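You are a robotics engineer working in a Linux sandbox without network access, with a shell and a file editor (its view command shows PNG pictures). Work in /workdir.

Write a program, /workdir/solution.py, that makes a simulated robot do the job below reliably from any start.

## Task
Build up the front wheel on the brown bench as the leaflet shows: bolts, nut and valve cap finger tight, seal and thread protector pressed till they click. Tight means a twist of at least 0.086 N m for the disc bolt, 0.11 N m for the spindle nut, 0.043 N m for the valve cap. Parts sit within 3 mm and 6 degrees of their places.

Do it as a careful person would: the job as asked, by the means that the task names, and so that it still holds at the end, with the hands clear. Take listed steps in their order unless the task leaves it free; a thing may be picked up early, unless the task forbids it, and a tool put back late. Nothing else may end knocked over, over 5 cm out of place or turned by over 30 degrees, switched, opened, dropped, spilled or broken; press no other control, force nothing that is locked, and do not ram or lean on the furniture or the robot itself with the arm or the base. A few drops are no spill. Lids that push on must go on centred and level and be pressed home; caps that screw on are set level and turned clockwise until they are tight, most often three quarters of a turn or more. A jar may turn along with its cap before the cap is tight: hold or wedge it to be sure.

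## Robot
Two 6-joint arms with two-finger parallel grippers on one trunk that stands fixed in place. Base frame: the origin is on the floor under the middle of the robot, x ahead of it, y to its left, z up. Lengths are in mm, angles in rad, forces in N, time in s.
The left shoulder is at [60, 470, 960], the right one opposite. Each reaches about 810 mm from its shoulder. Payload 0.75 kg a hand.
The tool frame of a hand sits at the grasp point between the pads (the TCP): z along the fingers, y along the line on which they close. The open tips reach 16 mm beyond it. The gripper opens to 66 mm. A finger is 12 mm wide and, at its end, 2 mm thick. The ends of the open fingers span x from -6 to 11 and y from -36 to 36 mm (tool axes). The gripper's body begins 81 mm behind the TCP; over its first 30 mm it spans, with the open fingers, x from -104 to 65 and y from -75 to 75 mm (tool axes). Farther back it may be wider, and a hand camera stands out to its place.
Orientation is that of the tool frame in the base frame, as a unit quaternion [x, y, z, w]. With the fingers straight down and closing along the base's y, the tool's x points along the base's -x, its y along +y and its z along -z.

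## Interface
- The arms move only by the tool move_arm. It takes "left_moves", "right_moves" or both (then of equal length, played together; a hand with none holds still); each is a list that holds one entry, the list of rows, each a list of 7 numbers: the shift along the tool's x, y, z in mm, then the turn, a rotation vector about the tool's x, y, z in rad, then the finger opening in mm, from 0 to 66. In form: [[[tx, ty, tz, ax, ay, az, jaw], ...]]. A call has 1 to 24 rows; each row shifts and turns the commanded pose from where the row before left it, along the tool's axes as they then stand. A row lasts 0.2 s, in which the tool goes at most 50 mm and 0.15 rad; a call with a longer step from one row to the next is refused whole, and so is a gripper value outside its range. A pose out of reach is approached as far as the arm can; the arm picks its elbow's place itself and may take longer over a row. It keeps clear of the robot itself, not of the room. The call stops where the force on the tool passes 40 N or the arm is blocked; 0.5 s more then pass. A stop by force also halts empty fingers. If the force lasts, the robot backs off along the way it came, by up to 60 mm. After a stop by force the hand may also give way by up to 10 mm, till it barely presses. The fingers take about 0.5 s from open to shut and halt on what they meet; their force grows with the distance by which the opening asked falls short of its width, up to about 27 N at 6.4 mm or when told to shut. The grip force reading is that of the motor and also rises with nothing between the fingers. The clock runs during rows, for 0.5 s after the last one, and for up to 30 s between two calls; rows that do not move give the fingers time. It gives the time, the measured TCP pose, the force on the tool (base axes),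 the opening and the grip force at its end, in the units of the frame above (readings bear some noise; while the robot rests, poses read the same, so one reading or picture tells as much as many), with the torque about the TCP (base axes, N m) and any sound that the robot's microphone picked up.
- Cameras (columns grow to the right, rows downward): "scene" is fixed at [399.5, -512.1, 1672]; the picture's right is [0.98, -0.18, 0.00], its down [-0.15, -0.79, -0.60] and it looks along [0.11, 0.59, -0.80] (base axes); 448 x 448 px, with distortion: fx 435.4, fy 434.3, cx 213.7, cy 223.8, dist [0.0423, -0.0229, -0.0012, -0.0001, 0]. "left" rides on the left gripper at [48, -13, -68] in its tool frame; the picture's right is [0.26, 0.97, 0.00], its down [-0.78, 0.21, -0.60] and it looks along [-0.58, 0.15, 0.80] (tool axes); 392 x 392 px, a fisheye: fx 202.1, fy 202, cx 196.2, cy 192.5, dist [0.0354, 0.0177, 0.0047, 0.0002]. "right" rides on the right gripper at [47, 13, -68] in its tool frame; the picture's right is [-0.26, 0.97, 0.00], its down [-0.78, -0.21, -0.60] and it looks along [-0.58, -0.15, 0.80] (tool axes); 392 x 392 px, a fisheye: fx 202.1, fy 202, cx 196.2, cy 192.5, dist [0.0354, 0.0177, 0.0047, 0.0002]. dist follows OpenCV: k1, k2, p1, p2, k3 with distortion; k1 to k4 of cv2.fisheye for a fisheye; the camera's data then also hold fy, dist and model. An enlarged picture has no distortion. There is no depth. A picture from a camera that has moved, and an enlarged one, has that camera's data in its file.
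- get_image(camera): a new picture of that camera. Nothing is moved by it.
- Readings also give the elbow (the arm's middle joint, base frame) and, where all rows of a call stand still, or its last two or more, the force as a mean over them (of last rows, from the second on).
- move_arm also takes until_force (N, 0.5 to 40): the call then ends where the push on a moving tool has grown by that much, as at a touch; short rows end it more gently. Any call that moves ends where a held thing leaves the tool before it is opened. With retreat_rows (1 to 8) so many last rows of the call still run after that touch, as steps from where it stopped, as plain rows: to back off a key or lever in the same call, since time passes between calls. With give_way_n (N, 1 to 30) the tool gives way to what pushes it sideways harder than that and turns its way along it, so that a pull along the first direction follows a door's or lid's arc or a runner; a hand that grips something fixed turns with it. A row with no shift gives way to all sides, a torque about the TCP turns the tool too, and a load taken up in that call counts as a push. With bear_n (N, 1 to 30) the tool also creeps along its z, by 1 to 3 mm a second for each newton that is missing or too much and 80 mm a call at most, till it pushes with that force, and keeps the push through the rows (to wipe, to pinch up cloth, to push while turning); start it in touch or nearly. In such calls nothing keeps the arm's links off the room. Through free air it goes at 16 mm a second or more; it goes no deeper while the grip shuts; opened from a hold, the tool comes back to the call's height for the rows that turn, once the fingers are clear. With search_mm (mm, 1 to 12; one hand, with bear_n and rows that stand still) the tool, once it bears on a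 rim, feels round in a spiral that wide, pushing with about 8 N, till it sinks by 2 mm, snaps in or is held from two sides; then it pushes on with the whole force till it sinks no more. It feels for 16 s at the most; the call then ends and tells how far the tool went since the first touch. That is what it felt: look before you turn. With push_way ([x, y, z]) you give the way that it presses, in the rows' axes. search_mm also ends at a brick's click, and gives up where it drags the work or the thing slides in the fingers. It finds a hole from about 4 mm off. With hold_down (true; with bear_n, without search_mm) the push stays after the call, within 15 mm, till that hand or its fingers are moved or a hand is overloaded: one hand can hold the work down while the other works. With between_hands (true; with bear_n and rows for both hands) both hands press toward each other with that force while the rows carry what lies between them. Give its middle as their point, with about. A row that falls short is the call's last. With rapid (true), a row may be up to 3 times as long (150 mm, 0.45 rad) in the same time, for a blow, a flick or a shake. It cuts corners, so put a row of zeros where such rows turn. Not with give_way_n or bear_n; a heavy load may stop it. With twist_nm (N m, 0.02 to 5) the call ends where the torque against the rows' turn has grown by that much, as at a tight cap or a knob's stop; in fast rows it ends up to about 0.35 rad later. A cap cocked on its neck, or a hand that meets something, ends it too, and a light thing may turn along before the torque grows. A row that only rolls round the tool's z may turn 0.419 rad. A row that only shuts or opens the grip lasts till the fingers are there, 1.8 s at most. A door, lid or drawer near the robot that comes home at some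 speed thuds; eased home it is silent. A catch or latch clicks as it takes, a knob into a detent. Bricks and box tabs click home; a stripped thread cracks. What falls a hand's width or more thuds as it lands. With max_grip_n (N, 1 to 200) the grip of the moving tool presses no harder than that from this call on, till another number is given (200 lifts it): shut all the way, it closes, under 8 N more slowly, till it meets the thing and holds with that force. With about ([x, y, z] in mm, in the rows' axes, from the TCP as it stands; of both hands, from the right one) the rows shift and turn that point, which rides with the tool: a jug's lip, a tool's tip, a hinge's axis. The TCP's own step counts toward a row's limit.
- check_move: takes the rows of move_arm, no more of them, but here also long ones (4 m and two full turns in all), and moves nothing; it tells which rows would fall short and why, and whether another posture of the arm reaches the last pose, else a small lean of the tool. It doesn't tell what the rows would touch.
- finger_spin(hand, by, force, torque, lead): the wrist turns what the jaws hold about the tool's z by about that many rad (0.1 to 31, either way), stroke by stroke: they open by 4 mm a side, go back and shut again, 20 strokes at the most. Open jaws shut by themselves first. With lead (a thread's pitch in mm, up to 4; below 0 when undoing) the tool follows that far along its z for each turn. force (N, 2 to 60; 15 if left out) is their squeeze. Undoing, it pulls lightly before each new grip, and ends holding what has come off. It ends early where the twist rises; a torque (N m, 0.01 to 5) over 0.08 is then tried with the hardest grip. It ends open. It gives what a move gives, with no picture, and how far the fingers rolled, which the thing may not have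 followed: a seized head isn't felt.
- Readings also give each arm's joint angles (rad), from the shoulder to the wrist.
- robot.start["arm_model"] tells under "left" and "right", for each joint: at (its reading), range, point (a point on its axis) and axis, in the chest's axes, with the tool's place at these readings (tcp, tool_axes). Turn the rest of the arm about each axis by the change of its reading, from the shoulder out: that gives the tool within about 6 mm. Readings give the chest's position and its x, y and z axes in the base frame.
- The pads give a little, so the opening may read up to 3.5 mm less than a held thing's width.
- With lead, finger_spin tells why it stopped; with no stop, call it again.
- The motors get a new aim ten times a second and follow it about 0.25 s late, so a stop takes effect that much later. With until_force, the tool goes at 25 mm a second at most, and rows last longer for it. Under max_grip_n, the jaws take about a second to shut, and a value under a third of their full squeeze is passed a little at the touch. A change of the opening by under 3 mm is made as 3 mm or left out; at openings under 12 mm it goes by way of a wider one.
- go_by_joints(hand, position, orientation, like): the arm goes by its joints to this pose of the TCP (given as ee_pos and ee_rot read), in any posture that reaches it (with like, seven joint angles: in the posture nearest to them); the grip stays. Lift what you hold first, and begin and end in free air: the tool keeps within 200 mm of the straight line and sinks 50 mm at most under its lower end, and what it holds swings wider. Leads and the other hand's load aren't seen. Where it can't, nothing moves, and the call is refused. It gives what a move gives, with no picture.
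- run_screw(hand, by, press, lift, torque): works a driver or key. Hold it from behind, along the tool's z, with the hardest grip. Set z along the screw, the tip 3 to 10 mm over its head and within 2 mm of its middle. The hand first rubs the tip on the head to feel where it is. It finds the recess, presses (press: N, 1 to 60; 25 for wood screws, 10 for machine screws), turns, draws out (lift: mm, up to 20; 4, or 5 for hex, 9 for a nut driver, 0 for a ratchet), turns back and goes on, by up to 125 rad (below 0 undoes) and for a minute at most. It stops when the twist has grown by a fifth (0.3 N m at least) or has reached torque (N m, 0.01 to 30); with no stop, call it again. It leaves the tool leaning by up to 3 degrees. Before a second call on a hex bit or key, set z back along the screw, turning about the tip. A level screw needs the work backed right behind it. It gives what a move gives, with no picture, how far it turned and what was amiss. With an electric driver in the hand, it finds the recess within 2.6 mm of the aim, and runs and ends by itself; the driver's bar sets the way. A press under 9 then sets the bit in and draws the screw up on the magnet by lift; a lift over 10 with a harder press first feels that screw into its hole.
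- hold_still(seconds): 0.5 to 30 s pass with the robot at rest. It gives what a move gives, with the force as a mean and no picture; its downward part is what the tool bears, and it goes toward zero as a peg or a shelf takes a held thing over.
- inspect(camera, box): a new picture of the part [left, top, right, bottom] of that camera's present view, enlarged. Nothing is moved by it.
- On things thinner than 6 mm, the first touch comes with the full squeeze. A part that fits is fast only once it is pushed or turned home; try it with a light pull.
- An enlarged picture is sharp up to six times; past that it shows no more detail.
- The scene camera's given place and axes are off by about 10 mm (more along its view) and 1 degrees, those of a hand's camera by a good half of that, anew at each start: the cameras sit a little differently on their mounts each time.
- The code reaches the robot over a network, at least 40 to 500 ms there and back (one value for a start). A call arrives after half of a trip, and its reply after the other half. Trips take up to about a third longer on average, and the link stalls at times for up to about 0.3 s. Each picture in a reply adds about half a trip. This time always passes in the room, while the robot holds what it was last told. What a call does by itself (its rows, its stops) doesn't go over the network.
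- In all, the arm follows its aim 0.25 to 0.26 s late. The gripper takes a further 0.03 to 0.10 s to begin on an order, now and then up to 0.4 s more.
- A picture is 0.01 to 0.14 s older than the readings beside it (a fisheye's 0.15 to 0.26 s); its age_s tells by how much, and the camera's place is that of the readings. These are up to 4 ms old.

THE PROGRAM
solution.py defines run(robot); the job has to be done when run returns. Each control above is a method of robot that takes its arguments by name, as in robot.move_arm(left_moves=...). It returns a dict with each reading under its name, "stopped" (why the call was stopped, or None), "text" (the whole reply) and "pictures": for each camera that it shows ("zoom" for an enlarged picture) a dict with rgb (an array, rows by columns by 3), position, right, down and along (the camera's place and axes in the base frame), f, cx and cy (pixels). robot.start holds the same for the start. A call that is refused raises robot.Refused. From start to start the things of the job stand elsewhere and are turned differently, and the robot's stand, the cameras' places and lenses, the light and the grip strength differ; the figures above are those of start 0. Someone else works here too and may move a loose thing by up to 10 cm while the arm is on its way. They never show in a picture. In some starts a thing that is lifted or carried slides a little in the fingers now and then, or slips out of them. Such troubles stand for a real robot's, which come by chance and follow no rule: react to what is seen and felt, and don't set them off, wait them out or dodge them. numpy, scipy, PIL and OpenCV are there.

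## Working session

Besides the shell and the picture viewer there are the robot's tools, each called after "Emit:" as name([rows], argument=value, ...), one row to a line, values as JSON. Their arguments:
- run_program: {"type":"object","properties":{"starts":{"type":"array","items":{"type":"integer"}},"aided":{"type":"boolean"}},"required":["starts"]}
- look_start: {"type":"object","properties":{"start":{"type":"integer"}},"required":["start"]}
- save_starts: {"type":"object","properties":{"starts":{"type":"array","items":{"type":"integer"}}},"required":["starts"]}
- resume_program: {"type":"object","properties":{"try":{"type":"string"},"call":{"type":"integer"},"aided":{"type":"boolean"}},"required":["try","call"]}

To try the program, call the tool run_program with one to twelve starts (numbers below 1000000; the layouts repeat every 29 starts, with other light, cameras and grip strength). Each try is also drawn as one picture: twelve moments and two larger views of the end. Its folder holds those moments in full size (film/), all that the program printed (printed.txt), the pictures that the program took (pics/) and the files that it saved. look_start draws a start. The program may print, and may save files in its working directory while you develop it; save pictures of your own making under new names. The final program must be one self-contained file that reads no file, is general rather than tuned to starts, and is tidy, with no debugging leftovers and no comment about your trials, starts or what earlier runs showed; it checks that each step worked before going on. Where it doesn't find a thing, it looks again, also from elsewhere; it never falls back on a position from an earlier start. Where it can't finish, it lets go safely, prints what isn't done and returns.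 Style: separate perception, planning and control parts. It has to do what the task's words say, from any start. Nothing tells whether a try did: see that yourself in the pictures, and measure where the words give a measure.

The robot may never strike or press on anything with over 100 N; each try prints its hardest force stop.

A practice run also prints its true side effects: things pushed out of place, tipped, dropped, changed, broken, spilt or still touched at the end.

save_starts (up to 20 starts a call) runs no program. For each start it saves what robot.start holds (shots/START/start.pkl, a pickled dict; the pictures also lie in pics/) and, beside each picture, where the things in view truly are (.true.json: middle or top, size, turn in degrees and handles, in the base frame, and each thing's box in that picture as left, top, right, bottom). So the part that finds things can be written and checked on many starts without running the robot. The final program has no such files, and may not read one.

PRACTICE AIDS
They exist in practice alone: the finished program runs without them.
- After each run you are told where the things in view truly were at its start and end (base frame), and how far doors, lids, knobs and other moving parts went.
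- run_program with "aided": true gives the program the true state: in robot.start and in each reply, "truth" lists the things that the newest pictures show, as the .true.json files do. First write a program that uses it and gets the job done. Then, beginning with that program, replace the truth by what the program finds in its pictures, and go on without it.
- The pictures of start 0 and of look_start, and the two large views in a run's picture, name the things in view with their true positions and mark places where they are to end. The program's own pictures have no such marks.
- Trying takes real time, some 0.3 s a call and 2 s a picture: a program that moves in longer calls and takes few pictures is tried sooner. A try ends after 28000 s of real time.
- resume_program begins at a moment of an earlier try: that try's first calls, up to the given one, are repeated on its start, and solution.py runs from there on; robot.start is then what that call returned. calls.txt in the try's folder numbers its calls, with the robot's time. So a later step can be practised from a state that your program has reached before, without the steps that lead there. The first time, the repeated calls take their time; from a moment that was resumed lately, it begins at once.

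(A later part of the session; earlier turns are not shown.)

```bash
cd /workdir/src; cat h_handling.py i_shop.py
```

```text
# =====================================================================================
# Control: taking, carrying and setting down the small parts
# =====================================================================================

class Hand:
    """An arm with its camera and what it holds."""

    def __init__(self, arm, eye):
        self.arm, self.eye, self.planner, self.room = arm, eye, arm.planner, arm.planner.room
        self.part, self.hold = None, None

    @property
    def foot(self):
        """The middle of the held part's underside, in the tool's frame."""
        return self.hold[:3, 3]

    @property
    def lean(self):
        """The lean at which the held part is upright."""
        return lean_of(inverse(self.hold))

    def park(self, lean=10 * DEG):
        """Stands out of the other arm's way."""
        tool = hand_pose(self.planner.linkage.shoulder + [260 + 200 * np.sin(lean), 0, 40], 0, lean)
        if not np.allclose(tool, self.arm.goal):
            self.arm.travel(tool)

    def find_fingers(self):
        pictures = []
        for lean in np.array([10, 30, 50, 20, 40, 0]) * DEG:
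            self.park(lean)
            pictures.append(self.eye.look_at_fingers())
            if len(pictures) > 2 and self.eye.check_fingers(pictures, 1 - 0.06 * len(pictures)):
                return
        raise Trouble(f"the {self.arm.side} camera can't make out the fingers")

    def views(self, place, distance, count=4):
        """Gives the eye again and again, each time with another view of the place."""
        self.arm.jaw = self.arm.OPEN
        for _, tool in self.planner.views(place, distance)[:3 * count:3]:
            self.arm.travel(tool)
            yield self.eye

    def grasp_for(self, part, leans=None):
        """The best plain grip with one of these leans; without them, the best of any sort."""
        kind, ignore = part.kind, (part, part.stand)
        if part.lying and leans is None:
            return self.planner.moving_grasp(part)
        if part.lying:
            return self.planner.lying_grasp(part, leans)
        grasp = self.planner.grasp(kind, part.place, LEANS if leans is None else leans,
                                   heading(part.pose[:3, 0]), ignore)
        if grasp.tool is None and leans is None:
            return self.planner.cramped_grasp(kind, part.place, ignore)
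        return grasp

    def hover(self, part, leans):
        """Stands some way over the grip on a part; gives the poses that lead from there to here."""
        grasp = self.grasp_for(part, leans)
        if grasp.tool is None:
            raise Trouble(f"no free way to the {part.kind.name}")
        way = self.planner.way_out(grasp, 16, (part, part.stand))
        self.arm.jaw = grasp.opening
        self.arm.travel(way[-1])
        return way

    def see(self, part, reach):
        if not self.eye.check_part(part, reach):
            raise Lost(part, "where it was")
        self.room.note(part)

    def glance(self, place):
        """Notes any parts that have come to stand round this place."""
        middle = np.array([place[0], place[1], BENCH])
        found = self.eye.find_parts(self.eye.look(middle + 10 * UP, 80), middle,
                                    self.room.small_posts())
        for part in likeliest_parts([item for item in found if item[0] > 1.2], []):
            say("glance", part.kind.name, part.place)
            self.room.note(part)

    def glance_ahead(self, place):
        """Looks, past the held part, at the place where it is to stand."""
        yaw, lean = self.planner.bearing_of(place), 20 * DEG if self.part.lying else self.lean
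        tools = [hand_pose(place + height * UP - back * level(yaw + turn), yaw + turn, lean)
                 for height, back, turn in product((130, 160), (60, 30, 0), (0, 0.5, -0.5))]
        self.arm.travel(max(tools, key=lambda tool: (
            self.planner.reaches(tool), min(self.planner.clearance(tool, 40, load=self.arm.load), 25))))
        self.glance(place)

    def reach_in(self, way):
        """Goes through these poses, precisely at both ends; a way that is blocked is noted."""
        try:
            self.arm.settle(way[0], PAD, side=1.5, height=2)
            self.arm.follow(way[1:])
            self.arm.settle(way[-1], PAD, side=0.9, height=0.9)
        except Trouble:
            self.planner.blocked.append(way[-1])
            raise

    def take(self, part, leans=None):
        """Takes a part. One that lies counts as upright from then on if leans are given."""
        arm, kind = self.arm, part.kind
        clear, part.landmark = 6 if part.lying else int((kind.height - kind.toe + 9) / 5), None
        self.hover(part, leans)
        self.see(part, 22)
        self.glance(part.middle)
        way, planned = self.hover(part, leans), part.middle
        arm.follow(way[clear::2][::-1])
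        self.see(part, 5)
        way = [shifted(tool, part.middle - planned) for tool in way]
        self.reach_in(way[clear::-1])
        if part.lying and leans is None:
            self.part, self.hold = part, inverse(arm.tool) @ part.pose
        else:
            self.part, self.hold, part.pose = part, hold_of(arm.tool, part), pose(at=part.place)
        arm.grip(kind.squeeze)
        say("took", kind.name, arm.width)
        arm.load = apply(self.hold, post_points((0, 0), kind.width / 2, 0, kind.height, 2))
        self.room.posts.pop(part, None)
        arm.follow(way[1:6] + way[6::2])
        self.check_grip()

    def holds(self):
        """A hard part shows in the opening; a soft one may have to be seen."""
        kind, width = self.part.kind, self.arm.width
        if not kind.squeeze:
            return kind.width - 5 < width < (kind.height if kind is BOLT else kind.width) + 3
        if abs(width - kind.squeeze) > 0.8:
            return width > kind.squeeze
        seen = self.eye.check_held(kind, self.hold)
        return seen is not None and length(seen[:3, 3] - self.foot) < 3

    def check_grip(self):
        if not self.holds():
            raise Lost(self.part, "in the fingers")

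    def see_hold(self):
        self.check_grip()
        seen = self.eye.check_held(self.part.kind, self.hold)
        say("hold", self.part.kind.name, self.arm.width, None if seen is None else twist_between(self.hold, seen) / [1, 1, 1, DEG, DEG, DEG])
        if seen is not None:
            self.hold = seen

    def tool_for(self, place, yaw):
        """The tool's pose, with this heading, in which the held part stands upright at the place."""
        return pose(rot_z(yaw - yaw_of(inverse(self.hold))), place) @ inverse(self.hold)

    def put(self, place, turn, stand=None):
        """Stands the held part on the bench or in a stand."""
        arm, part = self.arm, self.part
        tool = self.planner.grasp(part.kind, place, [self.lean], turn, [stand]).tool
        if tool is None:
            raise Trouble(f"no way to set the {part.kind.name} down")
        yaw, depth = yaw_of(tool), stand.top[2] - place[2] if stand else 0
        arm.travel(self.tool_for(place + (depth + 20) * UP, yaw))
        self.see_hold()
        arm.settle(self.tool_for(place + (depth + 5) * UP, yaw), self.foot, side=1.0)
        tool = kept_above(self.tool_for(place, yaw), place[2] + min(part.kind.toe - 1, depth + 2))
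        arm.move(shifted(tool, -UP), step=3)
        if arm.at(self.foot)[2] > apply(tool, self.foot)[2] + 1.2:
            arm.shift(-4 * UP, step=2)
        say("put", part.kind.name, arm.at(self.foot) - place)
        if arm.at(self.foot)[2] > apply(tool, self.foot)[2] + 3:
            raise Trouble(f"something is in the way of the {part.kind.name}")
        self.leave(pose((tool @ self.hold)[:3, :3], place), stand)

    def lay(self, place, turn):
        """Lays the held part on the bench, as it lay before it was taken but for the turn."""
        lies = lying_pose(self.part.kind, place, turn)
        tool = lies @ inverse(self.hold)
        self.arm.travel(shifted(tool, 25 * UP))
        self.check_grip()
        self.arm.settle(shifted(tool, 6 * UP), side=2)
        self.arm.move(tool, step=2)
        self.leave(lies, None)

    def leave(self, where, stand):
        part = self.part
        part.pose, part.landmark, part.stand = where, None, stand
        self.room.note(part)
        self.let_go(max(top for *_, top in self.room.posts[part]))

    def let_go(self, top):
        """Opens the fingers and lifts them over this height."""
        self.arm.grip(max(self.part.kind.width, self.arm.width) + 9)
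        self.part, self.arm.load = None, ()
        self.arm.rise(top + 10)

    def withdraw(self):
        """Lifts the hand away from whatever it was at."""
        arm = self.arm
        arm.weight = 0.0
        arm.relax()
        if self.part is None:
            arm.load = ()
            arm.grip(arm.width + 9)
        if arm.at()[2] < TYRE:
            arm.follow(self.planner.way_out(Grasp(0, arm.goal, arm.width), 16, self.room.posts))
        arm.rise(SPINDLE_TOP + 20 + (self.part.kind.toe if self.part else 0))
        if self.part is None:
            arm.grip(arm.OPEN)


# =====================================================================================
# Control: getting to know the workplace, and fetching parts in it
# =====================================================================================

STANDS = {BOLT: (COLLAR, 7.5), WASHER: (NUT, 10)}     # what can bear a part, and how high


class Workshop:
    """The two hands, the wheel and the parts."""

    def __init__(self, robot):
        self.room = Room()
        linkages = {side: Linkage(shoulder) for side, shoulder in SHOULDERS.items()}
        self.calibration = Calibration(linkages)
        arms = [Arm(robot, side, self.calibration, Planner(linkage, self.room))
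                for side, linkage in linkages.items()]
        self.left, self.right = self.hands = [Hand(arm, Eye(robot, arm)) for arm in arms]
        self.parts, self.lost, self.disc = [], set(), None
        self.not_on_bench = set()
        self.mounted = {}       # the parts that are on the wheel, with the stroke that suits each
        self.landmark, self.hub_shape = None, HUB_SHAPE

    @property
    def time(self):
        return max(hand.arm.time for hand in self.hands)

    def get_bearings(self):
        for hand in (self.right, self.left):
            hand.find_fingers()
        self.find_wheel()
        for hand, count in ((self.left, 11), (self.right, 7)):
            self.calibrate(hand, count)
            hand.park()

    def find_wheel(self):
        hand = self.left
        for x, y, distance in ((620, 230, 330), (600, 230, 260), (560, 60, 300), (620, 400, 300)):
            middle = np.array([x, y, FLANGE])
            hand.arm.travel(hand.planner.views(middle, distance)[0][1])
            fit = hand.eye.find_hub(middle, 150)
            if fit is not None:
                self.mark_wheel(fit.pose)
                return
        raise Trouble("the wheel's hub isn't to be seen")

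    def note_wheel(self):
        wheel = self.calibration.landmarks[self.landmark]
        for part, _ in self.mounted.values():
            part.pose = pose(at=apply(wheel @ inverse(self.room.wheel), part.place))
        self.room.note_wheel(wheel)

    def mark_wheel(self, seen):
        """Makes the hub, seen in a new place, a new landmark."""
        guess = upright(seen, [*seen[:2, 3], FLANGE])
        self.landmark = self.calibration.new_landmark(guess, [30, 30, 0.3, 1e-3, 1e-3, 0.1])
        self.note_wheel()

    def watch_wheel(self):
        """Looks whether the wheel has shifted on the bench, and if so measures it anew."""
        hand, hub = self.use(self.left), self.room.hub
        hand.arm.jaw = hand.arm.OPEN
        for reach, (_, tool) in zip((8, 25, 60, 110), hand.planner.views(hub, 190)):
            hand.arm.travel(tool)
            fit = hand.eye.check_hub(self.hub_shape, [self.room.wheel], reach)
            if fit is not None:
                shift = hand.eye.picture.on_level(fit.pose[:3, 3], hub[2]) - hub
                turn = twist_between(self.room.wheel, fit.pose)[5]
                say("wheel", shift, turn / DEG, fit.support)
                if length(shift) + 50 * abs(turn) > 0.9:
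                    self.mark_wheel(fit.pose)
                    self.calibrate(hand, 4)
                return
        raise Trouble("the wheel's hub isn't to be seen")

    def calibrate(self, hand, count):
        """Looks at the hub from many postures, which brings out the errors of the readings."""
        seen, side, views = 0, hand.arm.side, hand.planner.varied_views(self.room.hub, 2 * count)
        for tool in islice(views, 3 * count):
            hand.arm.travel(tool)
            reach = 14 if seen > 3 else 40 if seen else 60
            fit = hand.eye.check_hub(self.hub_shape, [self.room.wheel], reach)
            if fit is None:
                views.append(tool)
                continue
            self.calibration.add(side, hand.eye.picture, self.landmark, fit, 0.004)
            self.note_wheel()
            seen += 1
            if seen == count:
                break
        if seen < 4:
            raise Trouble(f"the {side} camera can't make out the hub")

    def scan(self, cells, choice):
        """Gives a picture of each patch of the bench, by the hand that has the better view."""
        plan = [(cell, *max(((hand, hand.planner.views(cell)) for hand in self.hands),
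                            key=lambda option: [merit for merit, _ in option[1]])) for cell in cells]
        for cell, hand, views in sorted(plan, key=lambda item: item[1].arm.side):
            if views:
                self.use(hand).arm.travel(views[choice % len(views)][1])
                yield hand.eye, hand.eye.look(cell + 10 * UP, 90), cell

    def use(self, hand):
        """Gives the hand, with the other one out of its way."""
        (self.right if hand is self.left else self.left).park()
        return hand

    def survey(self):
        """Finds all the parts, looking from other sides as long as one is missing."""
        found = []
        for choice in (0, 2, 5):
            for eye, picture, cell in self.scan(bench_cells(self.room.hub), choice):
                found += eye.find_parts(picture, cell)
                if self.disc is None:
                    self.disc = eye.find_disc(picture, cell)
            self.parts = likeliest_parts(found, [] if self.disc is None else [self.disc])
            if self.disc is not None and len(self.parts) == sum(s.count for s in KIT.values()):
                break
        if self.disc is None:
            raise Missing("the brake disc isn't to be seen")
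        self.note_parts()

    def note_parts(self):
        self.room.note_disc(self.disc)
        for part in self.parts:
            self.room.note(part)
            if KIT[part.kind].rest and not part.lying:
                part.stand = part.kind
                self.room.posts[part.kind] = [(*part.place[:2], 22, BENCH + 20)]
        if BOLT in self.room.posts:
            self.room.posts[BOLT] = rack_posts([p.place for p in self.parts if p.stand is BOLT])

    def seek(self, part):
        """Looks for a part near its last place and then all over the bench; tells if it's found."""
        self.room.posts.pop(part, None)
        if part.stand is not None and any(eye.check_part(part, 4, support=0.7)
                                          for eye, _, _ in self.scan([part.place], 0)):
            self.room.note(part)
            return True
        others = [post for other in self.parts for post in self.room.posts.get(other, ())]
        cells = sorted(bench_cells(self.room.hub), key=lambda cell: length(cell - part.place))
        for some, choice in ((cells[:9], 0), (cells[9:], 0), (cells, 2), (cells, 5)):
            found = [item for eye, picture, cell in self.scan(some, choice)
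                     for item in eye.find_parts(picture, cell, others, DROPPED_KIT)]
            for seen in likeliest_parts(found, []):
                if seen.kind is part.kind:
                    part.pose, part.landmark = seen.pose, None
                    part.stand = BOLT if seen.kind is BOLT and not seen.lying else None
                    self.room.forget(part.middle)
                    self.room.note(part)
                    say("found again", part.kind.name, part.middle, part.lying)
                    return True
        return False

    def seek_disc(self, near):
        """Looks for the disc, first round this place; gives its pose."""
        hand = self.use(self.left)
        cells = disc_cells(self.room.hub, near)
        for choice, cell in (*product((0, 3, 7), cells[:1]), *product((0, 3, 7), cells[1:])):
            for _, tool in hand.planner.views(cell, 280)[choice:choice + 1]:
                hand.arm.travel(tool)
                disc = hand.eye.find_fallen_disc(cell)
                if disc is not None:
                    self.room.note_disc(disc)
                    return disc
        raise Missing("the brake disc isn't to be seen")

    def clear_hands(self):
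        """Lifts the hands and sets down what they hold."""
        for hand in self.hands:
            if hand.part in self.parts and not hand.holds():
                self.lost.add(hand.part)
            if hand.part in self.lost or hand.part not in self.parts:
                hand.part = None
            hand.withdraw()
        for hand in self.hands:
            if hand.part is not None:
                self.set_down(self.use(hand))

    def recover(self, trouble):
        """Clears the hands after a step went wrong, and finds what has gone astray."""
        if isinstance(trouble, Lost) and trouble.part not in self.not_on_bench:
            self.lost.add(trouble.part)
        self.clear_hands()
        if self.mounted:
            with suppress(Trouble):     # the disc may lie askew on the hub
                self.watch_wheel()
        for part in list(self.lost):
            if not self.seek(part):
                if part in self.parts:
                    raise Missing(f"the {part.kind.name} isn't to be seen")
                self.not_on_bench.add(part)
            elif part not in self.parts:
                self.parts.append(part)
                self.mounted = {name: item for name, item in self.mounted.items()
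                                if item[0] is not part}
            self.lost.remove(part)

    def part(self, kind):
        for part in sorted(self.parts, key=lambda part: part.lying):
            if part.kind is kind:
                return part
        self.parts.append(Part(kind, pose(at=self.room.hub)))
        raise Lost(self.parts[-1], "to be seen")

    def mount(self, name, part, stroke, place):
        """Notes that a part is on the wheel and no longer one of the loose ones."""
        part.pose, part.stand = pose(at=place), None
        self.parts.remove(part)
        self.mounted[name] = part, stroke

    def best_hand(self, part, leans=None):
        """The hand that can take a part best, and the merit of its grip."""
        return max(((hand, hand.grasp_for(part, leans).merit) for hand in self.hands),
                   key=lambda option: option[1])

    def fetch(self, kind, leans):
        """Brings a part into the left hand, which is to hold it with one of these leans."""
        part = self.part(kind)
        for _ in range(3):
            if part.lying or self.left.grasp_for(part, leans).tool is None:
                (self.ferry_to_stand if kind in STANDS else self.ferry)(part, leans)
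        self.use(self.left).take(part, leans)

    def ready_to_raise(self, part):
        """Lays a lying part, if need be, such that it can be stood up; gives the hand for that."""
        lying = LYING[part.kind]
        for _ in range(3):
            for _ in range(1 + lying.reversible):
                hand, merit = self.best_hand(part, lying.leans)
                if merit > 33:
                    return hand
                part.pose = turned(part.pose, rot_z(np.pi * lying.reversible), part.middle)
            hand, merit = self.best_hand(part)
            say("relay", part.kind.name, hand.arm.side, merit)
            if merit < -4:
                break
            self.use(hand).take(part)
            self.set_down(hand)
        raise Trouble(f"no way to stand the {part.kind.name} up")

    def ready_to_ferry(self, part, leans, later):
        """The hand that is to take a standing part, and any leans that suit its new place too."""
        (hand, merit), taker = self.best_hand(part), (self.left.planner, leans)
        if merit < -6:
            raise Trouble(f"no free way to the {part.kind.name}")
        spot = handover_spot(self.room, [Handover(part.kind, [taker, (hand.planner, LEANS)]), *later])
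        fitting = [lean for lean in LEANS if spot is not None and Handover(
            part.kind, [taker, (hand.planner, [lean])]).rate(spot)[0] > 36]
        return hand, fitting if hand.grasp_for(part, fitting).merit > 0 else None

    def ferry(self, part, leans, later=()):
        """Stands a part where the left hand can take it with one of these leans."""
        if part.lying:
            hand, fitting = self.ready_to_raise(part), LYING[part.kind].leans
        else:
            hand, fitting = self.ready_to_ferry(part, leans, later)
        self.use(hand).take(part, fitting)
        self.set_down(hand, leans, later)

    def set_down(self, hand, leans=LEANS, later=()):
        """Sets the held part on a free place; if it can be, on one that suits the left hand."""
        part, takers = hand.part, [(self.left.planner, leans), (hand.planner, LEANS[2:])]
        best, spare = (Handover(part.kind, [(hand.planner, [hand.lean]), taker]) for taker in takers)
        plans = [[best, *later]] * 3 + [[spare]] * 2
        if part.lying:
            plans = [[Relay(part.kind, hand.hold, hand.planner, [h.planner for h in self.hands])]] * 3
        for plan in plans:
            spot = handover_spot(self.room, plan)
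            if spot is not None:
                hand.glance_ahead(spot)
                if self.room.is_free(spot):
                    return (hand.lay if part.lying else hand.put)(spot, plan[0].rate(spot)[1])
        raise Trouble("there is no free place on the bench")

    def ferry_to_stand(self, part, leans):
        """Hands over a part that can't be taken off the bare bench, with another as its stand."""
        kind, height = STANDS[part.kind]
        stand, choice = self.part(kind), LYING[part.kind].leans if part.lying else LEANS
        hand = self.ready_to_raise(part) if part.lying else self.best_hand(part, choice)[0]

        def handover(choice):
            return Handover(part.kind, [(hand.planner, choice), (self.left.planner, leans)], height)

        def fitting(merit):
            return [lean for lean in choice
                    if handover([lean]).rate(stand.place, [stand, part])[0] > merit]

        choice = [lean for lean in choice if hand.grasp_for(part, [lean]).merit > 0]
        if stand.lying or not (fitting(38) or part.stand is stand):
            self.ferry(stand, LEANS, [handover(choice)])
        if part.stand is not stand:
            self.use(hand).hover(stand, LEANS)
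            hand.see(stand, 15)
        self.use(hand).take(part, fitting(38) or fitting(0))
        _, turn = handover([hand.lean]).rate(stand.place, [stand])
        hand.put(stand.place + height * UP, turn, stand)
```

```bash
cd /workdir/src; cat g_arm.py k_main.py b_parts.py; cd ../dev; cat mv.py replay.py rig.py; ps aux | grep replay | head
```

```text
# =====================================================================================
# Control: one soft arm
# =====================================================================================

class Trouble(Exception):
    """A step didn't work."""


class Lost(Trouble):
    """A part isn't where it was thought to be."""

    def __init__(self, part, where):
        super().__init__(f"the {part.kind.name} isn't {where}")
        self.part = part


class Missing(Trouble):
    """A thing isn't to be seen anywhere, so there is no use in trying again."""


class Arm:
    """Moves one hand to true poses, allowing for its joints' friction, sag and give."""
    PLAY = np.array([2.6, 6.5, 5, 2.5, 3, 3]) * 1e-3        # rad by which friction holds joints back
    DRAG = np.array([1, 1, 0, 5]) * 1e-3                    # more of it, to the N m of the arm's weight
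    STICK = np.array([0.6, 1, 1, 0.7, 1, 0.7])              # how much of that outlasts a row
    SAG = np.array([2.35, 1.9, 8, 3]) * 1e-3                # rad to the N m of the arm's weight
    GIVE = np.array([14.5, 4.1, 3.2, 19, 11, 90]) * 1e-3    # rad to the N m of a load
    RUN_UP = np.array([-3, 12, -10, -3, -5, -3]) * 1e-3     # the last motion before a precise stop
    OPEN = 66.0
    SHORT = "out of reach"

    def __init__(self, robot, side, calibration, planner):
        self.robot, self.side, self.calibration, self.planner = robot, side, calibration, planner
        self.linkage = planner.linkage
        self.jaw, self.load, self.weight, self.sounds = self.OPEN, (), 0.0, []
        self.lag = np.zeros(6)
        self.read(robot.start)
        self.rest()

    def read(self, reply):
        def reading(name):
            return np.array(reply[f"{self.side}_{name}"], float)

        axes = Rotation.from_quat(reading("ee_rot")).as_matrix()
        self.joints = self.linkage.joints(pose(axes, reading("ee_pos")))
        self.posture, self.force = reading("joint angles"), reading("wrist_force")
        self.width, self.still = float(reading("gripper_width")), False
        self.time = reply["time_s"]
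        if reply.get("heard"):
            self.sounds.append(str(reply["heard"]))
        return reply

    @property
    def tool(self):
        return self.calibration.true_tool(self.side, self.joints)

    def at(self, point=TOE):
        return apply(self.tool, point)

    def send(self, aims, **options):
        """Plays commanded poses as rows; tells why that was stopped, or None."""
        rows, before = [], self.aim
        for aim in aims:
            hop = twist_between(before, aim)
            count = int(max(length(hop[:3]) / 45, length(hop[3:]) / 0.145)) + 1
            for step in poses_between(before, aim, count):
                rows.append((step, [float(v) for v in (*twist_between(before, step), self.jaw)]))
                before = step
        for first in range(0, len(rows), 24):
            batch = rows[first:first + 24]
            self.aim = batch[-1][0]
            moves = {f"{self.side}_moves": [[row for _, row in batch]]}
            reply = self.read(self.robot.move_arm(**moves, **options))
            if reply["stopped"] or self.SHORT in reply["text"]:
                self.rest()
                return reply["stopped"] or self.SHORT
        return None

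    def command(self, aim):
        """Sets the commanded pose outright, which suits only one that is very near."""
        try:
            self.aim, before = aim, self.aim
            self.read(self.robot.go_by_joints(
                hand=self.side, position=aim[:3, 3].tolist(), like=self.posture.tolist(),
                orientation=Rotation.from_matrix(aim[:3, :3]).as_quat().tolist()))
        except self.robot.Refused:
            self.aim = before
            return False
        return True

    def rest(self):
        """Takes the present pose as the commanded one, which a stop leaves unknown."""
        self.goal, self.way, self.push = self.tool, np.zeros(6), np.zeros(3)
        self.aim = self.linkage.tool(self.joints)
        self.command(self.aim_for(self.joints))

    def give(self, q, push, point):
        """How far the joints yield when this point of the hand pushes with that force."""
        levers = self.linkage.jacobian(q, apply(self.linkage.tool(q), point))[:3] / 1000
        return self.GIVE * (push @ levers)

    def aim_for(self, q, point=TOE):
        """The command under which the joints come to these readings, the way they now move."""
        torques = self.linkage.weight_torques(q)
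        play = self.PLAY + np.r_[0, self.DRAG * np.abs(torques), 0]
        lag = self.lag * (1 if self.weight else (1 + self.way * np.sign(self.RUN_UP)) / 2)
        give = self.give(q, self.push, point)
        if self.weight:
            give += self.give(q, self.weight * UP, np.mean(self.load, 0))
        return self.linkage.tool(q + lag + play * self.way + give - np.r_[0, self.SAG * torques, 0])

    def follow(self, tools, push=(0, 0, 0), point=TOE, opening=None, **options):
        """Takes any new opening and goes through the poses, while the push changes by 5 N a row."""
        start, change = self.push, np.array(push, float) - self.push
        rise = max(1, int(np.ceil(length(change) / 5)))
        aims, before = [], self.calibration.joints_for(self.side, self.goal)
        tools = list(tools) + [tools[-1]] * (rise - len(tools))
        path = [self.calibration.joints_for(self.side, tool) for tool in tools]
        if np.any(path < np.minimum(JOINT_LOW, before) - 0.17) or np.any(path > JOINT_HIGH + 0.17):
            raise Trouble(f"the {self.side} arm can't take a pose that the step needs")
        for row, q in enumerate(path):
            self.way, before = np.clip(self.STICK * self.way + (q - before) / 0.004, -1, 1), q
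            self.push = start + change * min(1, (row + 1) / rise)
            aims.append(self.aim_for(q, point))
        if opening is not None:
            self.jaw, aims = opening, [self.aim] + aims
        self.goal = tools[-1]
        return self.send(aims, **options)

    def move(self, tool, step=12.0, **options):
        """Goes straight, by so many mm a row."""
        hop = twist_between(self.goal, tool)
        count = int(max(length(hop[:3]) / step, length(hop[3:]) / 0.08)) + 1
        return self.follow(poses_between(self.goal, tool, count), **options)

    def shift(self, by, **options):
        return self.move(shifted(self.goal, by), **options)

    def wiggle(self):
        """Makes a small circle, which works a held part into its hole."""
        self.follow([shifted(self.goal, by) for by in 1.5 * level(SIXTHS)] + [self.goal])

    def rise(self, height):
        """Goes straight up till the toes are truly this high."""
        for _ in range(4):
            if self.at()[2] < height:
                self.follow(self.planner.climb(self.goal, height + 4 - self.at()[2], 8)[1:])

    def bear_with(self, stopped, count):
        """Near full stretch the joints' friction alone may pass for a force and stop the arm."""
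        if count > 3 or self.joints[2] > 1.15 or "force" not in stopped:
            raise Trouble(f"the {self.side} arm was {stopped}")

    def travel(self, tool, step=35.0):
        """Goes there round what is in the way."""
        self.lag = 0.7 * self.lag
        for count in range(1, 9):
            route = self.planner.route(self.goal, tool, max(self.jaw, self.width), self.load, step)
            if route is None:
                raise Trouble(f"the {self.side} arm has no free way")
            stopped = self.follow(route)
            if not stopped:
                return
            self.bear_with(stopped, count)

    def approach(self, tool):
        """Comes to a near pose with each joint on the same side of its friction every time."""
        q = self.calibration.joints_for(self.side, tool)
        self.way = -np.sign(self.RUN_UP)
        stopped = self.send([self.aim_for(q - self.RUN_UP)])
        if stopped:
            return stopped
        self.goal, self.way = tool, np.sign(self.RUN_UP)
        return None if self.command(self.aim_for(q)) else self.send([self.aim_for(q)])

    def is_at(self, tool, point, side, height, slack=1.0):
        miss = self.at(point) - apply(tool, point)
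        return max(length(miss[:2]) / side, abs(miss[2]) / height,
                   length(twist_between(self.tool, tool)[3:]) / DEG) < slack

    def settle(self, tool, point=TOE, side=0.7, height=1.2):
        """Corrects the command, in free air, till the point is about that near to its place."""
        stops, lag = 0, self.lag
        for slack in (1, 1, 1.1, 1.25, 1.4, 1.6, 1.8, 2, 2.5, 3):
            far = distance_between(self.goal, tool) > 3
            stopped = (far or self.weight or self.push.any()) and self.move(tool, step=8)
            if not (stopped or self.weight or side > 1.3 and self.is_at(tool, point, side, height)):
                stopped = self.approach(tool)
            if stopped == self.SHORT and self.is_at(tool, point, 1, 1, 4):
                return
            if stopped:
                stops += 1
                self.bear_with(stopped, stops)
            elif self.is_at(tool, point, side, height, slack):
                return
            else:
                self.learn(0.9 if length(self.at(point) - apply(tool, point)) > 1.5 else 0.5)
        say("unsettled", self.at(point) - apply(tool, point))
        self.lag = lag

    def learn(self, gain):
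        miss = self.calibration.joints_for(self.side, self.goal) - self.joints
        self.lag = np.clip(self.lag + gain * miss, -0.025, 0.025)

    def drag(self, tool, point, limit, near=0.4):
        """Pulls a held thing level with a growing force till the point is at its place."""
        push = np.zeros(3)
        for _ in range(12):
            stopped = self.move(tool, step=3, push=push, point=point)
            miss = (apply(tool, point) - self.at(point))[:2]
            if stopped or length(miss) < near:
                break
            levers = self.linkage.jacobian(self.joints, self.at(point))[:2]
            push[:2] += 700 * np.linalg.solve(levers * self.GIVE @ levers.T, miss)
            push *= min(1, limit / length(push))

    def relax(self):
        """Stops pushing on what the hand touches."""
        self.move(self.tool)

    def grip(self, opening):
        self.jaw = np.clip(opening, 0, self.OPEN)
        self.send([self.aim])
        return self.width

    def wait(self, seconds=0.5):
        self.read(self.robot.hold_still(seconds=seconds))
        self.still = True

    def come_to_rest(self):
        if not self.still:
            self.wait(0.6)


# =====================================================================================
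# The job
# =====================================================================================

TRIES = 7           # at one step
PATIENCE = 1200     # seconds after a step's first trouble in which it may be tried again


def leaflet(shop):
    """The steps in their order, each with what it achieves."""
    fitter = Fitter(shop)
    return [("finding the wheel", shop.get_bearings),
            ("finding the parts", shop.survey),
            (TUBE.name, partial(fitter.slip_on, TUBE)),
            (BEARING.name, fitter.fit_bearing),
            (SEAL.name, fitter.fit_seal),
            ("brake disc", DiscStep(shop).fit),
            *((f"{BOLT.name} {n + 1}", partial(fitter.fit_bolt, n)) for n in range(4)),
            (COLLAR.name, partial(fitter.slip_on, COLLAR)),
            (WASHER.name, partial(fitter.slip_on, WASHER)),
            (NUT.name, fitter.fit_nut),
            (CAP.name, fitter.fit_cap),
            (PROTECTOR.name, fitter.fit_protector)]


def carry_out(shop, step):
    """Tries a step a few times; gives the trouble that remains, or None."""
    trouble, deadline = None, np.inf
    for _ in range(TRIES):
        try:
            if trouble is not None:
                print(f"Trying again, as {trouble}")
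                shop.recover(trouble)
            return step()
        except Exception as error:      # whatever it is, the hands mustn't be left in the work
            say("TROUBLE", error)
            trouble, deadline = error, min(deadline, shop.time + PATIENCE)
        if isinstance(trouble, Missing) or shop.time > deadline:
            break
    return trouble


def run(robot):
    shop = Workshop(robot)
    steps = leaflet(shop)
    for index, (name, step) in enumerate(steps):
        trouble = carry_out(shop, step)
        if trouble is not None:
            print(f"Not done, as {trouble}: {', '.join(name for name, _ in steps[index:])}")
            break
        print(f"Done: {name}")
    for clear in (shop.clear_hands, shop.left.park, shop.right.park):
        try:
            clear()
        except Exception as trouble:
            print(f"The hands aren't clear, as {trouble}")
# =====================================================================================
# The workplace and the kit (heights over the floor; all else is measured from the spindle)
# =====================================================================================

BENCH, TYRE, BEARING_TOP, FLANGE, SPIGOT, SPINDLE_TOP = 740.0, 815.0, 862.0, 865.0, 869.0, 910.0
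BOLT_HOLES = np.array([(28, -28, 0), (28, 28, 0), (-28, -28, 0), (-28, 28, 0)], float)
VALVE = np.array([-171.4, -15.0, 877.2 - FLANGE])
DISC_THICKNESS = 3.5
DISC_TOP = FLANGE + DISC_THICKNESS

# Points of the hand, in the tool's frame.
TIP = np.array([3.0, 0.0, 16.2])      # between the middles of the fingertips
TOE = np.array([10.7, 0.0, 17.3])     # between those of their corners that a lean brings lowest
HEEL = np.array([-4.0, 0.0, 17.3])    # the same for a backward lean
PAD = np.array([4.4, 0.0, 11.0])      # where the axis of a held part passes
LENS = np.array([48.0, 0.0, -70.0])   # about where the camera is
SHOULDERS = {"left": (60, 470, 960), "right": (60, -470, 960)}
CAMERA_MOUNTS = {"left": pose(from_rotvec([-0.5434, -0.4183, 1.2642]), [48.3, -12.4, -70.2]),
                 "right": pose(from_rotvec([-0.4478, -0.5824, 1.7592]), [48.0, 12.6, -67.5])}


# mv.py RUN a b [thing]: the moves between two calls, toe from the hub
from rig import *
run=sys.argv[1] if sys.argv[1]!='last' else os.path.basename(sorted(glob.glob('/workdir/runs/*'))[-1]);a,b=map(int,sys.argv[2:4])
hub=state('*_start'+run.split('start')[1]).room.hub*[1,1,0];np.set_printoptions(precision=1);last=None
for e in load(run):
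    if a<=e['n']<=b and e['kind']=='move' and 'tool' in e and e['name']!='hold_still' and not('approach' in e['where'] or 'settle' in e['where'] and e['name']=='move_arm' and not os.environ.get('ALL')):
        h=e['h'];print(e['n'],e['where'][-16:],apply(e['tool'],TOE)-hub,'g',apply(e['goal'],TOE)-hub,'y%d l%d'%(yaw_of(e['tool'])/DEG,lean_of(e['tool'])/DEG),e['r'][h+'_gripper_width'],np.round(e['r'][h+'_wrist_force']),(e['r']['stopped'] or '')[:50],e['r'].get('heard') or '')
    elif a<=e['n']<=b and e['kind']=='pic' and sys.argv[4:] and e.get('truth'):
        t=[(list(np.round(np.array(t[0])-hub)),t[1],t[2]) for t in tr(sys.argv[4],e['truth']) if t[0][2]>780 or sys.argv[5:]]
        if t!=last: print(e['n'],str(t).replace('np.float64',''))
        last=t
from rig import *
from rec import record,img
run_name,last=sys.argv[1],int(sys.argv[2]);saves=list(map(int,sys.argv[3:]))+[last]
R=record(run_name);os.chdir('/workdir/runs/'+run_name);os.path.exists('said0.txt') or os.rename('said.txt','said0.txt')
class Stop(BaseException): pass
class Rep:
    class Refused(Exception): pass
    start=R[0][2];n=0;worst=0
    def __getattr__(s,name):
        def call(**k):
            if Rep.n in saves: P(open(f'state_{Rep.n}.pkl','wb')).dump(Rep.shop)
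            if Rep.n>=last: raise Stop
            Rep.n+=1;nm,a,r=R[Rep.n]
            if nm!=name: print('diverged',Rep.n);raise Stop
            if a!=k: Rep.worst+=1
            if isinstance(r,str): raise s.Refused(r)
            return {**r,'pictures':{c:{**p,'rgb':cv2.imdecode(p['rgb'],1)} for c,p in r['pictures'].items()}}
        return call
try:
    Rep.shop=shop=Workshop(Proxy(Rep()))
    for n,f in leaflet(shop):
        if carry_out(shop,f): break
except Stop: pass
pickle.dump(LOG,open('log.pkl','wb'));print(run_name,Rep.n,'differing',Rep.worst,round(time.process_time()))
"""dev harness: logs calls, pictures and fits; checkpoints"""
from core import *
import core, zlib, io, traceback
LOG=[];KINDS={'tube':TUBE,'bearing':BEARING,'seal':SEAL,'bolt':BOLT,'collar':COLLAR,'washer':WASHER,'nut':NUT,'cap':CAP,'protector':PROTECTOR}
def start_no(): return int(''.join(ch for ch in os.getcwd().split('start')[-1].split('_')[0] if ch.isdigit()))
def where():
    f=sys._getframe(2);n=[]
    while f and f.f_code.co_name!='run': n.append(f.f_code.co_name);f=f.f_back
    return '/'.join(x for x in n[::-1] if x not in('send','command','follow','approach','<lambda>','call','logged'))
class Proxy:
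    def __init__(s,robot,n=0): s._r,s.n,s.start,s.Refused,s.t=robot,n,robot.start,robot.Refused,robot.start.get('time_s',0);Proxy.me=s
    def __getattr__(s,name):
        def call(**k):
            s.n+=1;w=where()
            if s.t>float(open('/workdir/dev/tmax').read()): raise RuntimeError('time cap')
            try: r=getattr(s._r,name)(**k)
            except s.Refused as e: LOG.append(dict(kind='refused',n=s.n,t=s.t,where=w,text=str(e)));say('refused',w[-40:],str(e)[:90]);raise
            s.t=r.get('time_s',s.t);s.truth=r.get('truth');s.reply=r
            if name in('inspect','get_image'):
                d=list(r['pictures'].values())[0];LOG.append(dict(kind='pic',n=s.n,t=s.t,where=w,h=k['camera'],id=id(d['rgb']),p={**d,'rgb':cv2.imencode('.jpg',d['rgb'],[cv2.IMWRITE_JPEG_QUALITY,92])[1]},truth=s.truth,fits=[]))
            else:
                LOG.append(dict(kind='move',n=s.n,t=s.t,where=w,name=name,args=k,r={a:b for a,b in r.items() if a not in('pictures','truth','text')}))
                if r['stopped'] or r.get('heard'): say('>>',w[-40:],str(r['stopped'])[:80],r.get('heard') or '')
            return r
        return call
def say(*a,loud=False):
    t=f'[{Proxy.me.n} {Proxy.me.t:.0f}s] '+' '.join('%.2f'%x if isinstance(x,float) else str(x) for x in a)
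    open('said.txt','a').write(t+'\n')
    if loud or a[0]=='CHECKPOINT': print(t)
core.say=say
def entry(picture): return next((e for e in LOG[::-1] if e.get('id')==id(picture.rgb)),None)
_ss=core.search_shape
def _search(picture,shape,*a,**k):
    f=_ss(picture,shape,*a,**k);e=entry(picture)
    if e is None: e=dict(kind='pic',n=Proxy.me.n,t=Proxy.me.t,where='check_fingers/x',h='x',p={**picture.data,'rgb':cv2.imencode('.png',picture.rgb)[1]},fits=[]) if hasattr(Proxy,'me') else {};LOG.append(e)
    if e: e['fits'].append((shape.edges.astype(np.float32),shape.walls,shape.solids,f.from_camera,f.support,f.in_view))
    return f
core.search_shape=search_shape=_search
_fh=core.fit_held
def _held(picture,shape,tool,hold):
    f=_fh(picture,shape,tool,hold);e=entry(picture)
    if e: e['fits'].append((shape.edges.astype(np.float32),shape.walls,shape.solids,f.from_camera,f.support,f.in_view));e.update(hold=hold)
    return f
core.fit_held=_held
_look=Eye.look
def logged(s,X,*a,**k):
    p=_look(s,X,*a,**k);entry(p).update(camera=p.camera,free=zlib.compress(np.packbits(p.free>.5).tobytes()),w=s.arm.width,tool=s.arm.tool,at=np.array(X));return p
Eye.look=logged
_read=Arm.read
def read(s,r):
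    if s.side+'_ee_pos' not in r: r=s.robot.hold_still(seconds=.5)
    _read(s,r)
    if LOG and LOG[-1]['kind']=='move' and hasattr(s,'goal'): LOG[-1].update(h=s.side,tool=s.tool,goal=s.goal,q=s.joints,aim=s.linkage.joints(s.aim),lag=s.lag.copy(),push=s.push.copy())
    return r
Arm.read=read
class P(pickle.Pickler):
    def persistent_id(s,o): return 'robot' if isinstance(o,Proxy) else o.name if isinstance(o,Kind) else None
class U(pickle.Unpickler):
    def persistent_load(s,i): return getattr(Proxy,'me',None) if i=='robot' else next(k for k in vars(core).values() if isinstance(k,Kind) and k.name==i)
def checkpoint(shop,name):
    shop.left.arm.wait();P(open(f'state_{Proxy.me.n}.pkl','wb')).dump(shop);say('CHECKPOINT',name)
def state(run,n='*'): return U(open(sorted(glob.glob(f'/workdir/runs/{run}/state_{n}.pkl'),key=os.path.getmtime)[-1],'rb')).load()
def restore(run,n): Proxy.me.n=n;return state(run,n)
def guarded(f):
    def run(robot):
        t0=time.process_time()
        try: f(Proxy(robot))
        except Exception: say(' < '.join(f'{f.name}:{f.lineno}' for f in traceback.extract_tb(sys.exc_info()[2])[:0:-1]),repr(sys.exc_info()[1]),loud=True)
        pickle.dump(LOG,open('log.pkl','wb'));say('end; cpu',round(time.process_time()-t0))
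    return run
def picture_of(e):
    p=Picture({**e['p'],'rgb':cv2.imdecode(e['p']['rgb'],1)})
    if 'camera' in e: p.camera=e['camera'];p.free=np.unpackbits(np.frombuffer(zlib.decompress(e['free']),np.uint8) if isinstance(e['free'],bytes) else e['free'])[:p.free.size].reshape(p.free.shape).astype(np.float32)
    if 'between_fingers' in e['where'] or 'check_held' in e['where']: p.screens=[FINGER_FACES@pose(np.diag([1,s,1]),[0,-e['w']/2,0])@inverse(e['tool'])@e['camera'] for s in(-1,1)]
    return p
def kind_of(name): return next((k for n,k in KINDS.items() if name.endswith(n)),None)
def true_parts(st): return [Part(kind_of(t['name']),pose(rot_z((t['yaw']+90)*DEG),[*t['centre'][:2],{BOLT:746,WASHER:754}.get(kind_of(t['name']),740)])) for n,t in things(st) if kind_of(t['name'])]
def things(st):
    from plan1 import things;return things(st%29)
def tr(name,truth=None): return [(t['centre'],t['yaw'],t['tilt'],t['foot_top_z']) for t in truth or Proxy.me.truth or [] if name in t['name']]
def scene(X,radius):
    sc=Picture(pickle.load(open(f'/workdir/shots/{start_no()%29}/start.pkl','rb'))['pictures']['scene']);X=np.array(X,float)
    hw=max(sc.scale_at(X)*radius,20);uv=np.clip(sc.pixels(X),hw,448-hw);Proxy.me.inspect(camera='scene',box=[int(v) for v in (*(uv-hw),*(uv+hw))])
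def true_room(st):
    room=Room();room.wheel=pose(at=[*HUBS[st%29],865.]);hub=room.hub;parts=true_parts(st)
    for p in parts: room.note(p)
    room.posts['hub']=[(*hub[:2],50,869),(*hub[:2],6,910),(hub[0]-171.4,hub[1]-15,4,877.2)]
    return room,hub,parts
def checkpoint(shop,name):
    shop.left.arm.wait();shop.stage=name;shop.t=Proxy.me.t;P(open(f'state_{Proxy.me.n}.pkl','wb')).dump(shop);say('cp',name)
def auto(robot):
    """the workshop of the checkpoint at which this try resumes, or a new one"""
    if robot.start['time_s']<1: shop=Workshop(robot);shop.stage=None;return shop
    for f in sorted(glob.glob(f'/workdir/runs/0[4-9]*_start{start_no()}/state_*.pkl')+glob.glob(f'/workdir/runs/[1-9]*_start{start_no()}/state_*.pkl'))[::-1]:
        shop=U(open(f,'rb')).load()
        if np.abs(shop.left.arm.posture-robot.start['left_joint angles']).max()<.01 and abs(getattr(shop,'t',0)-robot.start['time_s'])<.6:
            robot.n=int(f.split('_')[-1][:-4]);return shop
def stages(shop,steps):
    names=[None]+[n for n,_ in steps]
    for n,f in steps[names.index(shop.stage):]:
        for k in range(3):
            try: f();break
            except Lost as e:
                say('TROUBLE',n,e,loud=True)
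                if k==2: raise
                shop.recover(e)
        checkpoint(shop,n)
_say=say
def say(*a,loud=False):
    if a[0]=='TROUBLE':
        a=a+('@'+'<'.join(f.name for f in traceback.extract_tb(a[1].__traceback__)[:0:-1][:4]),);say.n=getattr(say,'n',0)+1
        pickle.dump(LOG,open('log.pkl','wb'))
        if say.n>int(open('/workdir/dev/maxtrouble').read()): _say(*a,loud=True);raise RuntimeError('dev stop')
    if a[0]=='height': a=a+([(t[3][0],t[1]) for t in tr(a[1].split()[-1]) if t[3][0]>780],)
    _say(*a,loud=loud)
core.say=say
agent    11917  0.0  0.0   4320  2660 ?        S    17:00   0:00 grep replay
```

```bash
cd /workdir/runs; grep -n -i "disc\|spindle\|wheel\|trouble\|isn't\|doesn't" 068_start131/said0.txt | cut -c1-170 | head -70; cd ../dev; python3 mv.py 068_start131 640 680 | cut -c1-220
```

```text
4:[211 230s] lying? disc bolt [ 517.13 -167.23  748.8 ] 0.38 1.00
6:[232 241s] lying? disc bolt [ 506.63 -162.26  748.8 ] 0.42 1.00
7:[233 241s] lying? disc bolt [ 595.94 -165.73  748.8 ] 0.42 1.00
8:[264 273s] wheel [-0.11  0.02  0.  ] 0.03 0.94
20:[343 368s] wheel [0.05 0.1  0.  ] 0.02 0.92
43:[451 524s] wheel [0.21 0.27 0.  ] 0.04 0.93
58:[536 629s] wheel [0.17 0.19 0.  ] 0.07 0.88
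63:[566 674s] disc [ 3.93 12.18  4.11 -5.61  1.9  -0.56]
64:[594 700s] spindle [ 0.22  0.28 -0.  ] 0.82 [-0.73 -0.19  0.27]
65:[594 700s] disc [-0.76 -0.52 -0.    0.21 -0.06  1.13]
66:[620 724s] spindle [ 0.09  0.16 -0.  ] 0.85 [-0.59 -0.29  0.31]
67:[620 724s] disc [-0.47 -0.5  -0.    0.18  0.04  0.68]
68:[646 747s] spindle [ 0.17  0.34 -0.  ] 0.83 [-0.47 -0.36  0.52]
69:[646 747s] disc [-0.28 -0.79 -0.    0.14  0.04  0.42]
70:[676 775s] disc [-2.01  4.47  0.33  0.12  0.09  2.81]
71:[708 804s] disc [  2.31 -10.04   4.05   6.35   0.72  -0.94]
72:[734 828s] disc [0.82 5.77 0.52 0.19 0.01 0.32]
73:[762 854s] disc [1.1  4.29 0.31 0.21 0.04 1.46]
74:[788 878s] disc [ 0.22  3.94  0.48  0.18 -0.04  0.43]
75:[816 904s] disc [0.14 4.01 0.36 0.12 0.04 0.27]
76:[839 925s] TROUBLE the brake disc doesn't sit in its seat
77:[865 952s] disc [0.87 4.   0.13 0.2  0.09 1.07]
78:[895 979s] disc [0.21 3.89 0.51 0.13 0.01 0.98]
79:[925 1006s] disc [0.71 3.86 0.41 0.18 0.06 1.43]
81:[952 1031s] disc [-1.47  6.34  0.44  0.17  0.03  0.99]
82:[978 1054s] disc [ 0.28  5.59  0.5   0.19 -0.01  2.35]
83:[1004 1078s] disc [-0.54  6.39  0.42  0.14  0.04  2.85]
84:[1034 1106s] disc [0.13 5.44 0.5  0.16 0.01 0.34]
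85:[1062 1132s] disc [0.45 5.51 0.65 0.15 0.03 0.89]
86:[1088 1156s] disc [0.64 5.37 0.57 0.19 0.   1.18]
87:[1114 1180s] disc [-0.01  4.57  0.38  0.18  0.08  1.78]
88:[1139 1203s] TROUBLE the brake disc doesn't sit in its seat
89:[1165 1229s] disc [-1.5   5.62  0.3   0.1   0.03 -0.21]
90:[1191 1253s] disc [0.36 5.21 0.26 0.2  0.04 2.63]
91:[1217 1278s] disc [-0.85  4.81  0.5   0.17  0.03  0.17]
92:[1243 1301s] disc [0.24 5.   0.46 0.17 0.01 2.22]
93:[1269 1326s] disc [0.04 4.55 0.59 0.15 0.03 2.39]
94:[1297 1352s] disc [-0.19  4.37  0.22  0.2   0.04  1.9 ]
96:[1325 1377s] disc [15.02 12.48  4.11 -3.84  4.97  0.41]
97:[1351 1402s] disc [2.59 3.61 0.41 0.17 0.02 0.86]
98:[1381 1430s] disc [1.81 3.36 0.34 0.18 0.02 0.51]
99:[1411 1457s] disc [1.39 3.2  0.18 0.15 0.02 0.42]
100:[1434 1478s] TROUBLE the brake disc doesn't sit in its seat
101:[1460 1503s] disc [1.64 3.06 0.29 0.16 0.04 0.59]
102:[1488 1528s] disc [1.67 3.29 0.6  0.17 0.02 0.24]
103:[1518 1556s] disc [1.57 2.83 0.5  0.12 0.01 0.5 ]
105:[1542 1579s] disc [ 1.31  2.76  0.36  0.16 -0.01  0.4 ]
106:[1570 1605s] disc [ 1.39  3.18  0.54  0.13  0.01 -0.25]
107:[1600 1632s] disc [ 1.58  2.44  0.43  0.15 -0.01  0.39]
108:[1626 1656s] disc [1.68 2.66 0.54 0.12 0.   0.03]
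109:[1652 1680s] disc [1.87 2.27 0.42 0.13 0.01 1.21]
110:[1680 1706s] disc [ 1.43  3.13  0.49  0.13  0.05 -0.61]
111:[1706 1731s] disc [ 1.35  2.35  0.48  0.15 -0.    0.94]
112:[1731 1753s] TROUBLE the brake disc doesn't sit in its seat
113:[1757 1778s] disc [1.42 2.14 0.37 0.13 0.03 1.16]
114:[1787 1806s] disc [ 4.22  2.45  0.36  0.19  0.01 -1.85]
115:[1819 1835s] disc [ 4.13  3.4   0.48  0.18 -0.02  0.57]
116:[1845 1860s] disc [4.08 3.16 0.42 0.16 0.03 0.26]
118:[1866 1880s] disc [ 1.81  2.66  0.51  0.1   0.04 -0.27]
119:[1892 1905s] disc [1.56 2.23 0.53 0.12 0.01 0.37]
120:[1924 1934s] disc [1.81 2.07 0.46 0.17 0.02 0.3 ]
121:[1952 1960s] disc [1.87 1.97 0.38 0.16 0.   0.7 ]
122:[1982 1987s] disc [1.59 2.21 0.42 0.15 0.02 0.1 ]
123:[2008 2012s] disc [1.75 1.97 0.38 0.16 0.01 0.51]
124:[2031 2034s] TROUBLE the brake disc doesn't sit in its seat
125:[2057 2059s] disc [ 1.69  2.46  0.31  0.1   0.03 -0.31]
126:[2085 2085s] disc [1.84 2.19 0.27 0.12 0.02 0.53]
127:[2111 2109s] disc [ 1.74  2.52  0.5   0.12  0.03 -0.3 ]
128:[2139 2135s] disc [2.14 1.73 0.61 0.18 0.02 0.81]
129:[2169 2162s] disc [ 1.91  2.73  0.32  0.16  0.04 -0.62]Traceback (most recent call last):
  File "/workdir/dev/mv.py", line 4, in <module>
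    hub=state('*_start'+run.split('start')[1]).room.hub*[1,1,0];np.set_printoptions(precision=1);last=None
        ~~~~~^^^^^^^^^^^^^^^^^^^^^^^^^^^^^^^^^
  File "/workdir/dev/rig.py", line 62, in state
    def state(run,n='*'): return U(open(sorted(glob.glob(f'/workdir/runs/{run}/state_{n}.pkl'),key=os.path.getmtime)[-1],'rb')).load()
                                        ~~~~~~~~~~~~~~~~~~~~~~~~~~~~~~~~~~~~~~~~~~~~~~~~~~~~~~~~~~~~~~~~~~~~~~~~~~~~^^^^
IndexError: list index out of range
```

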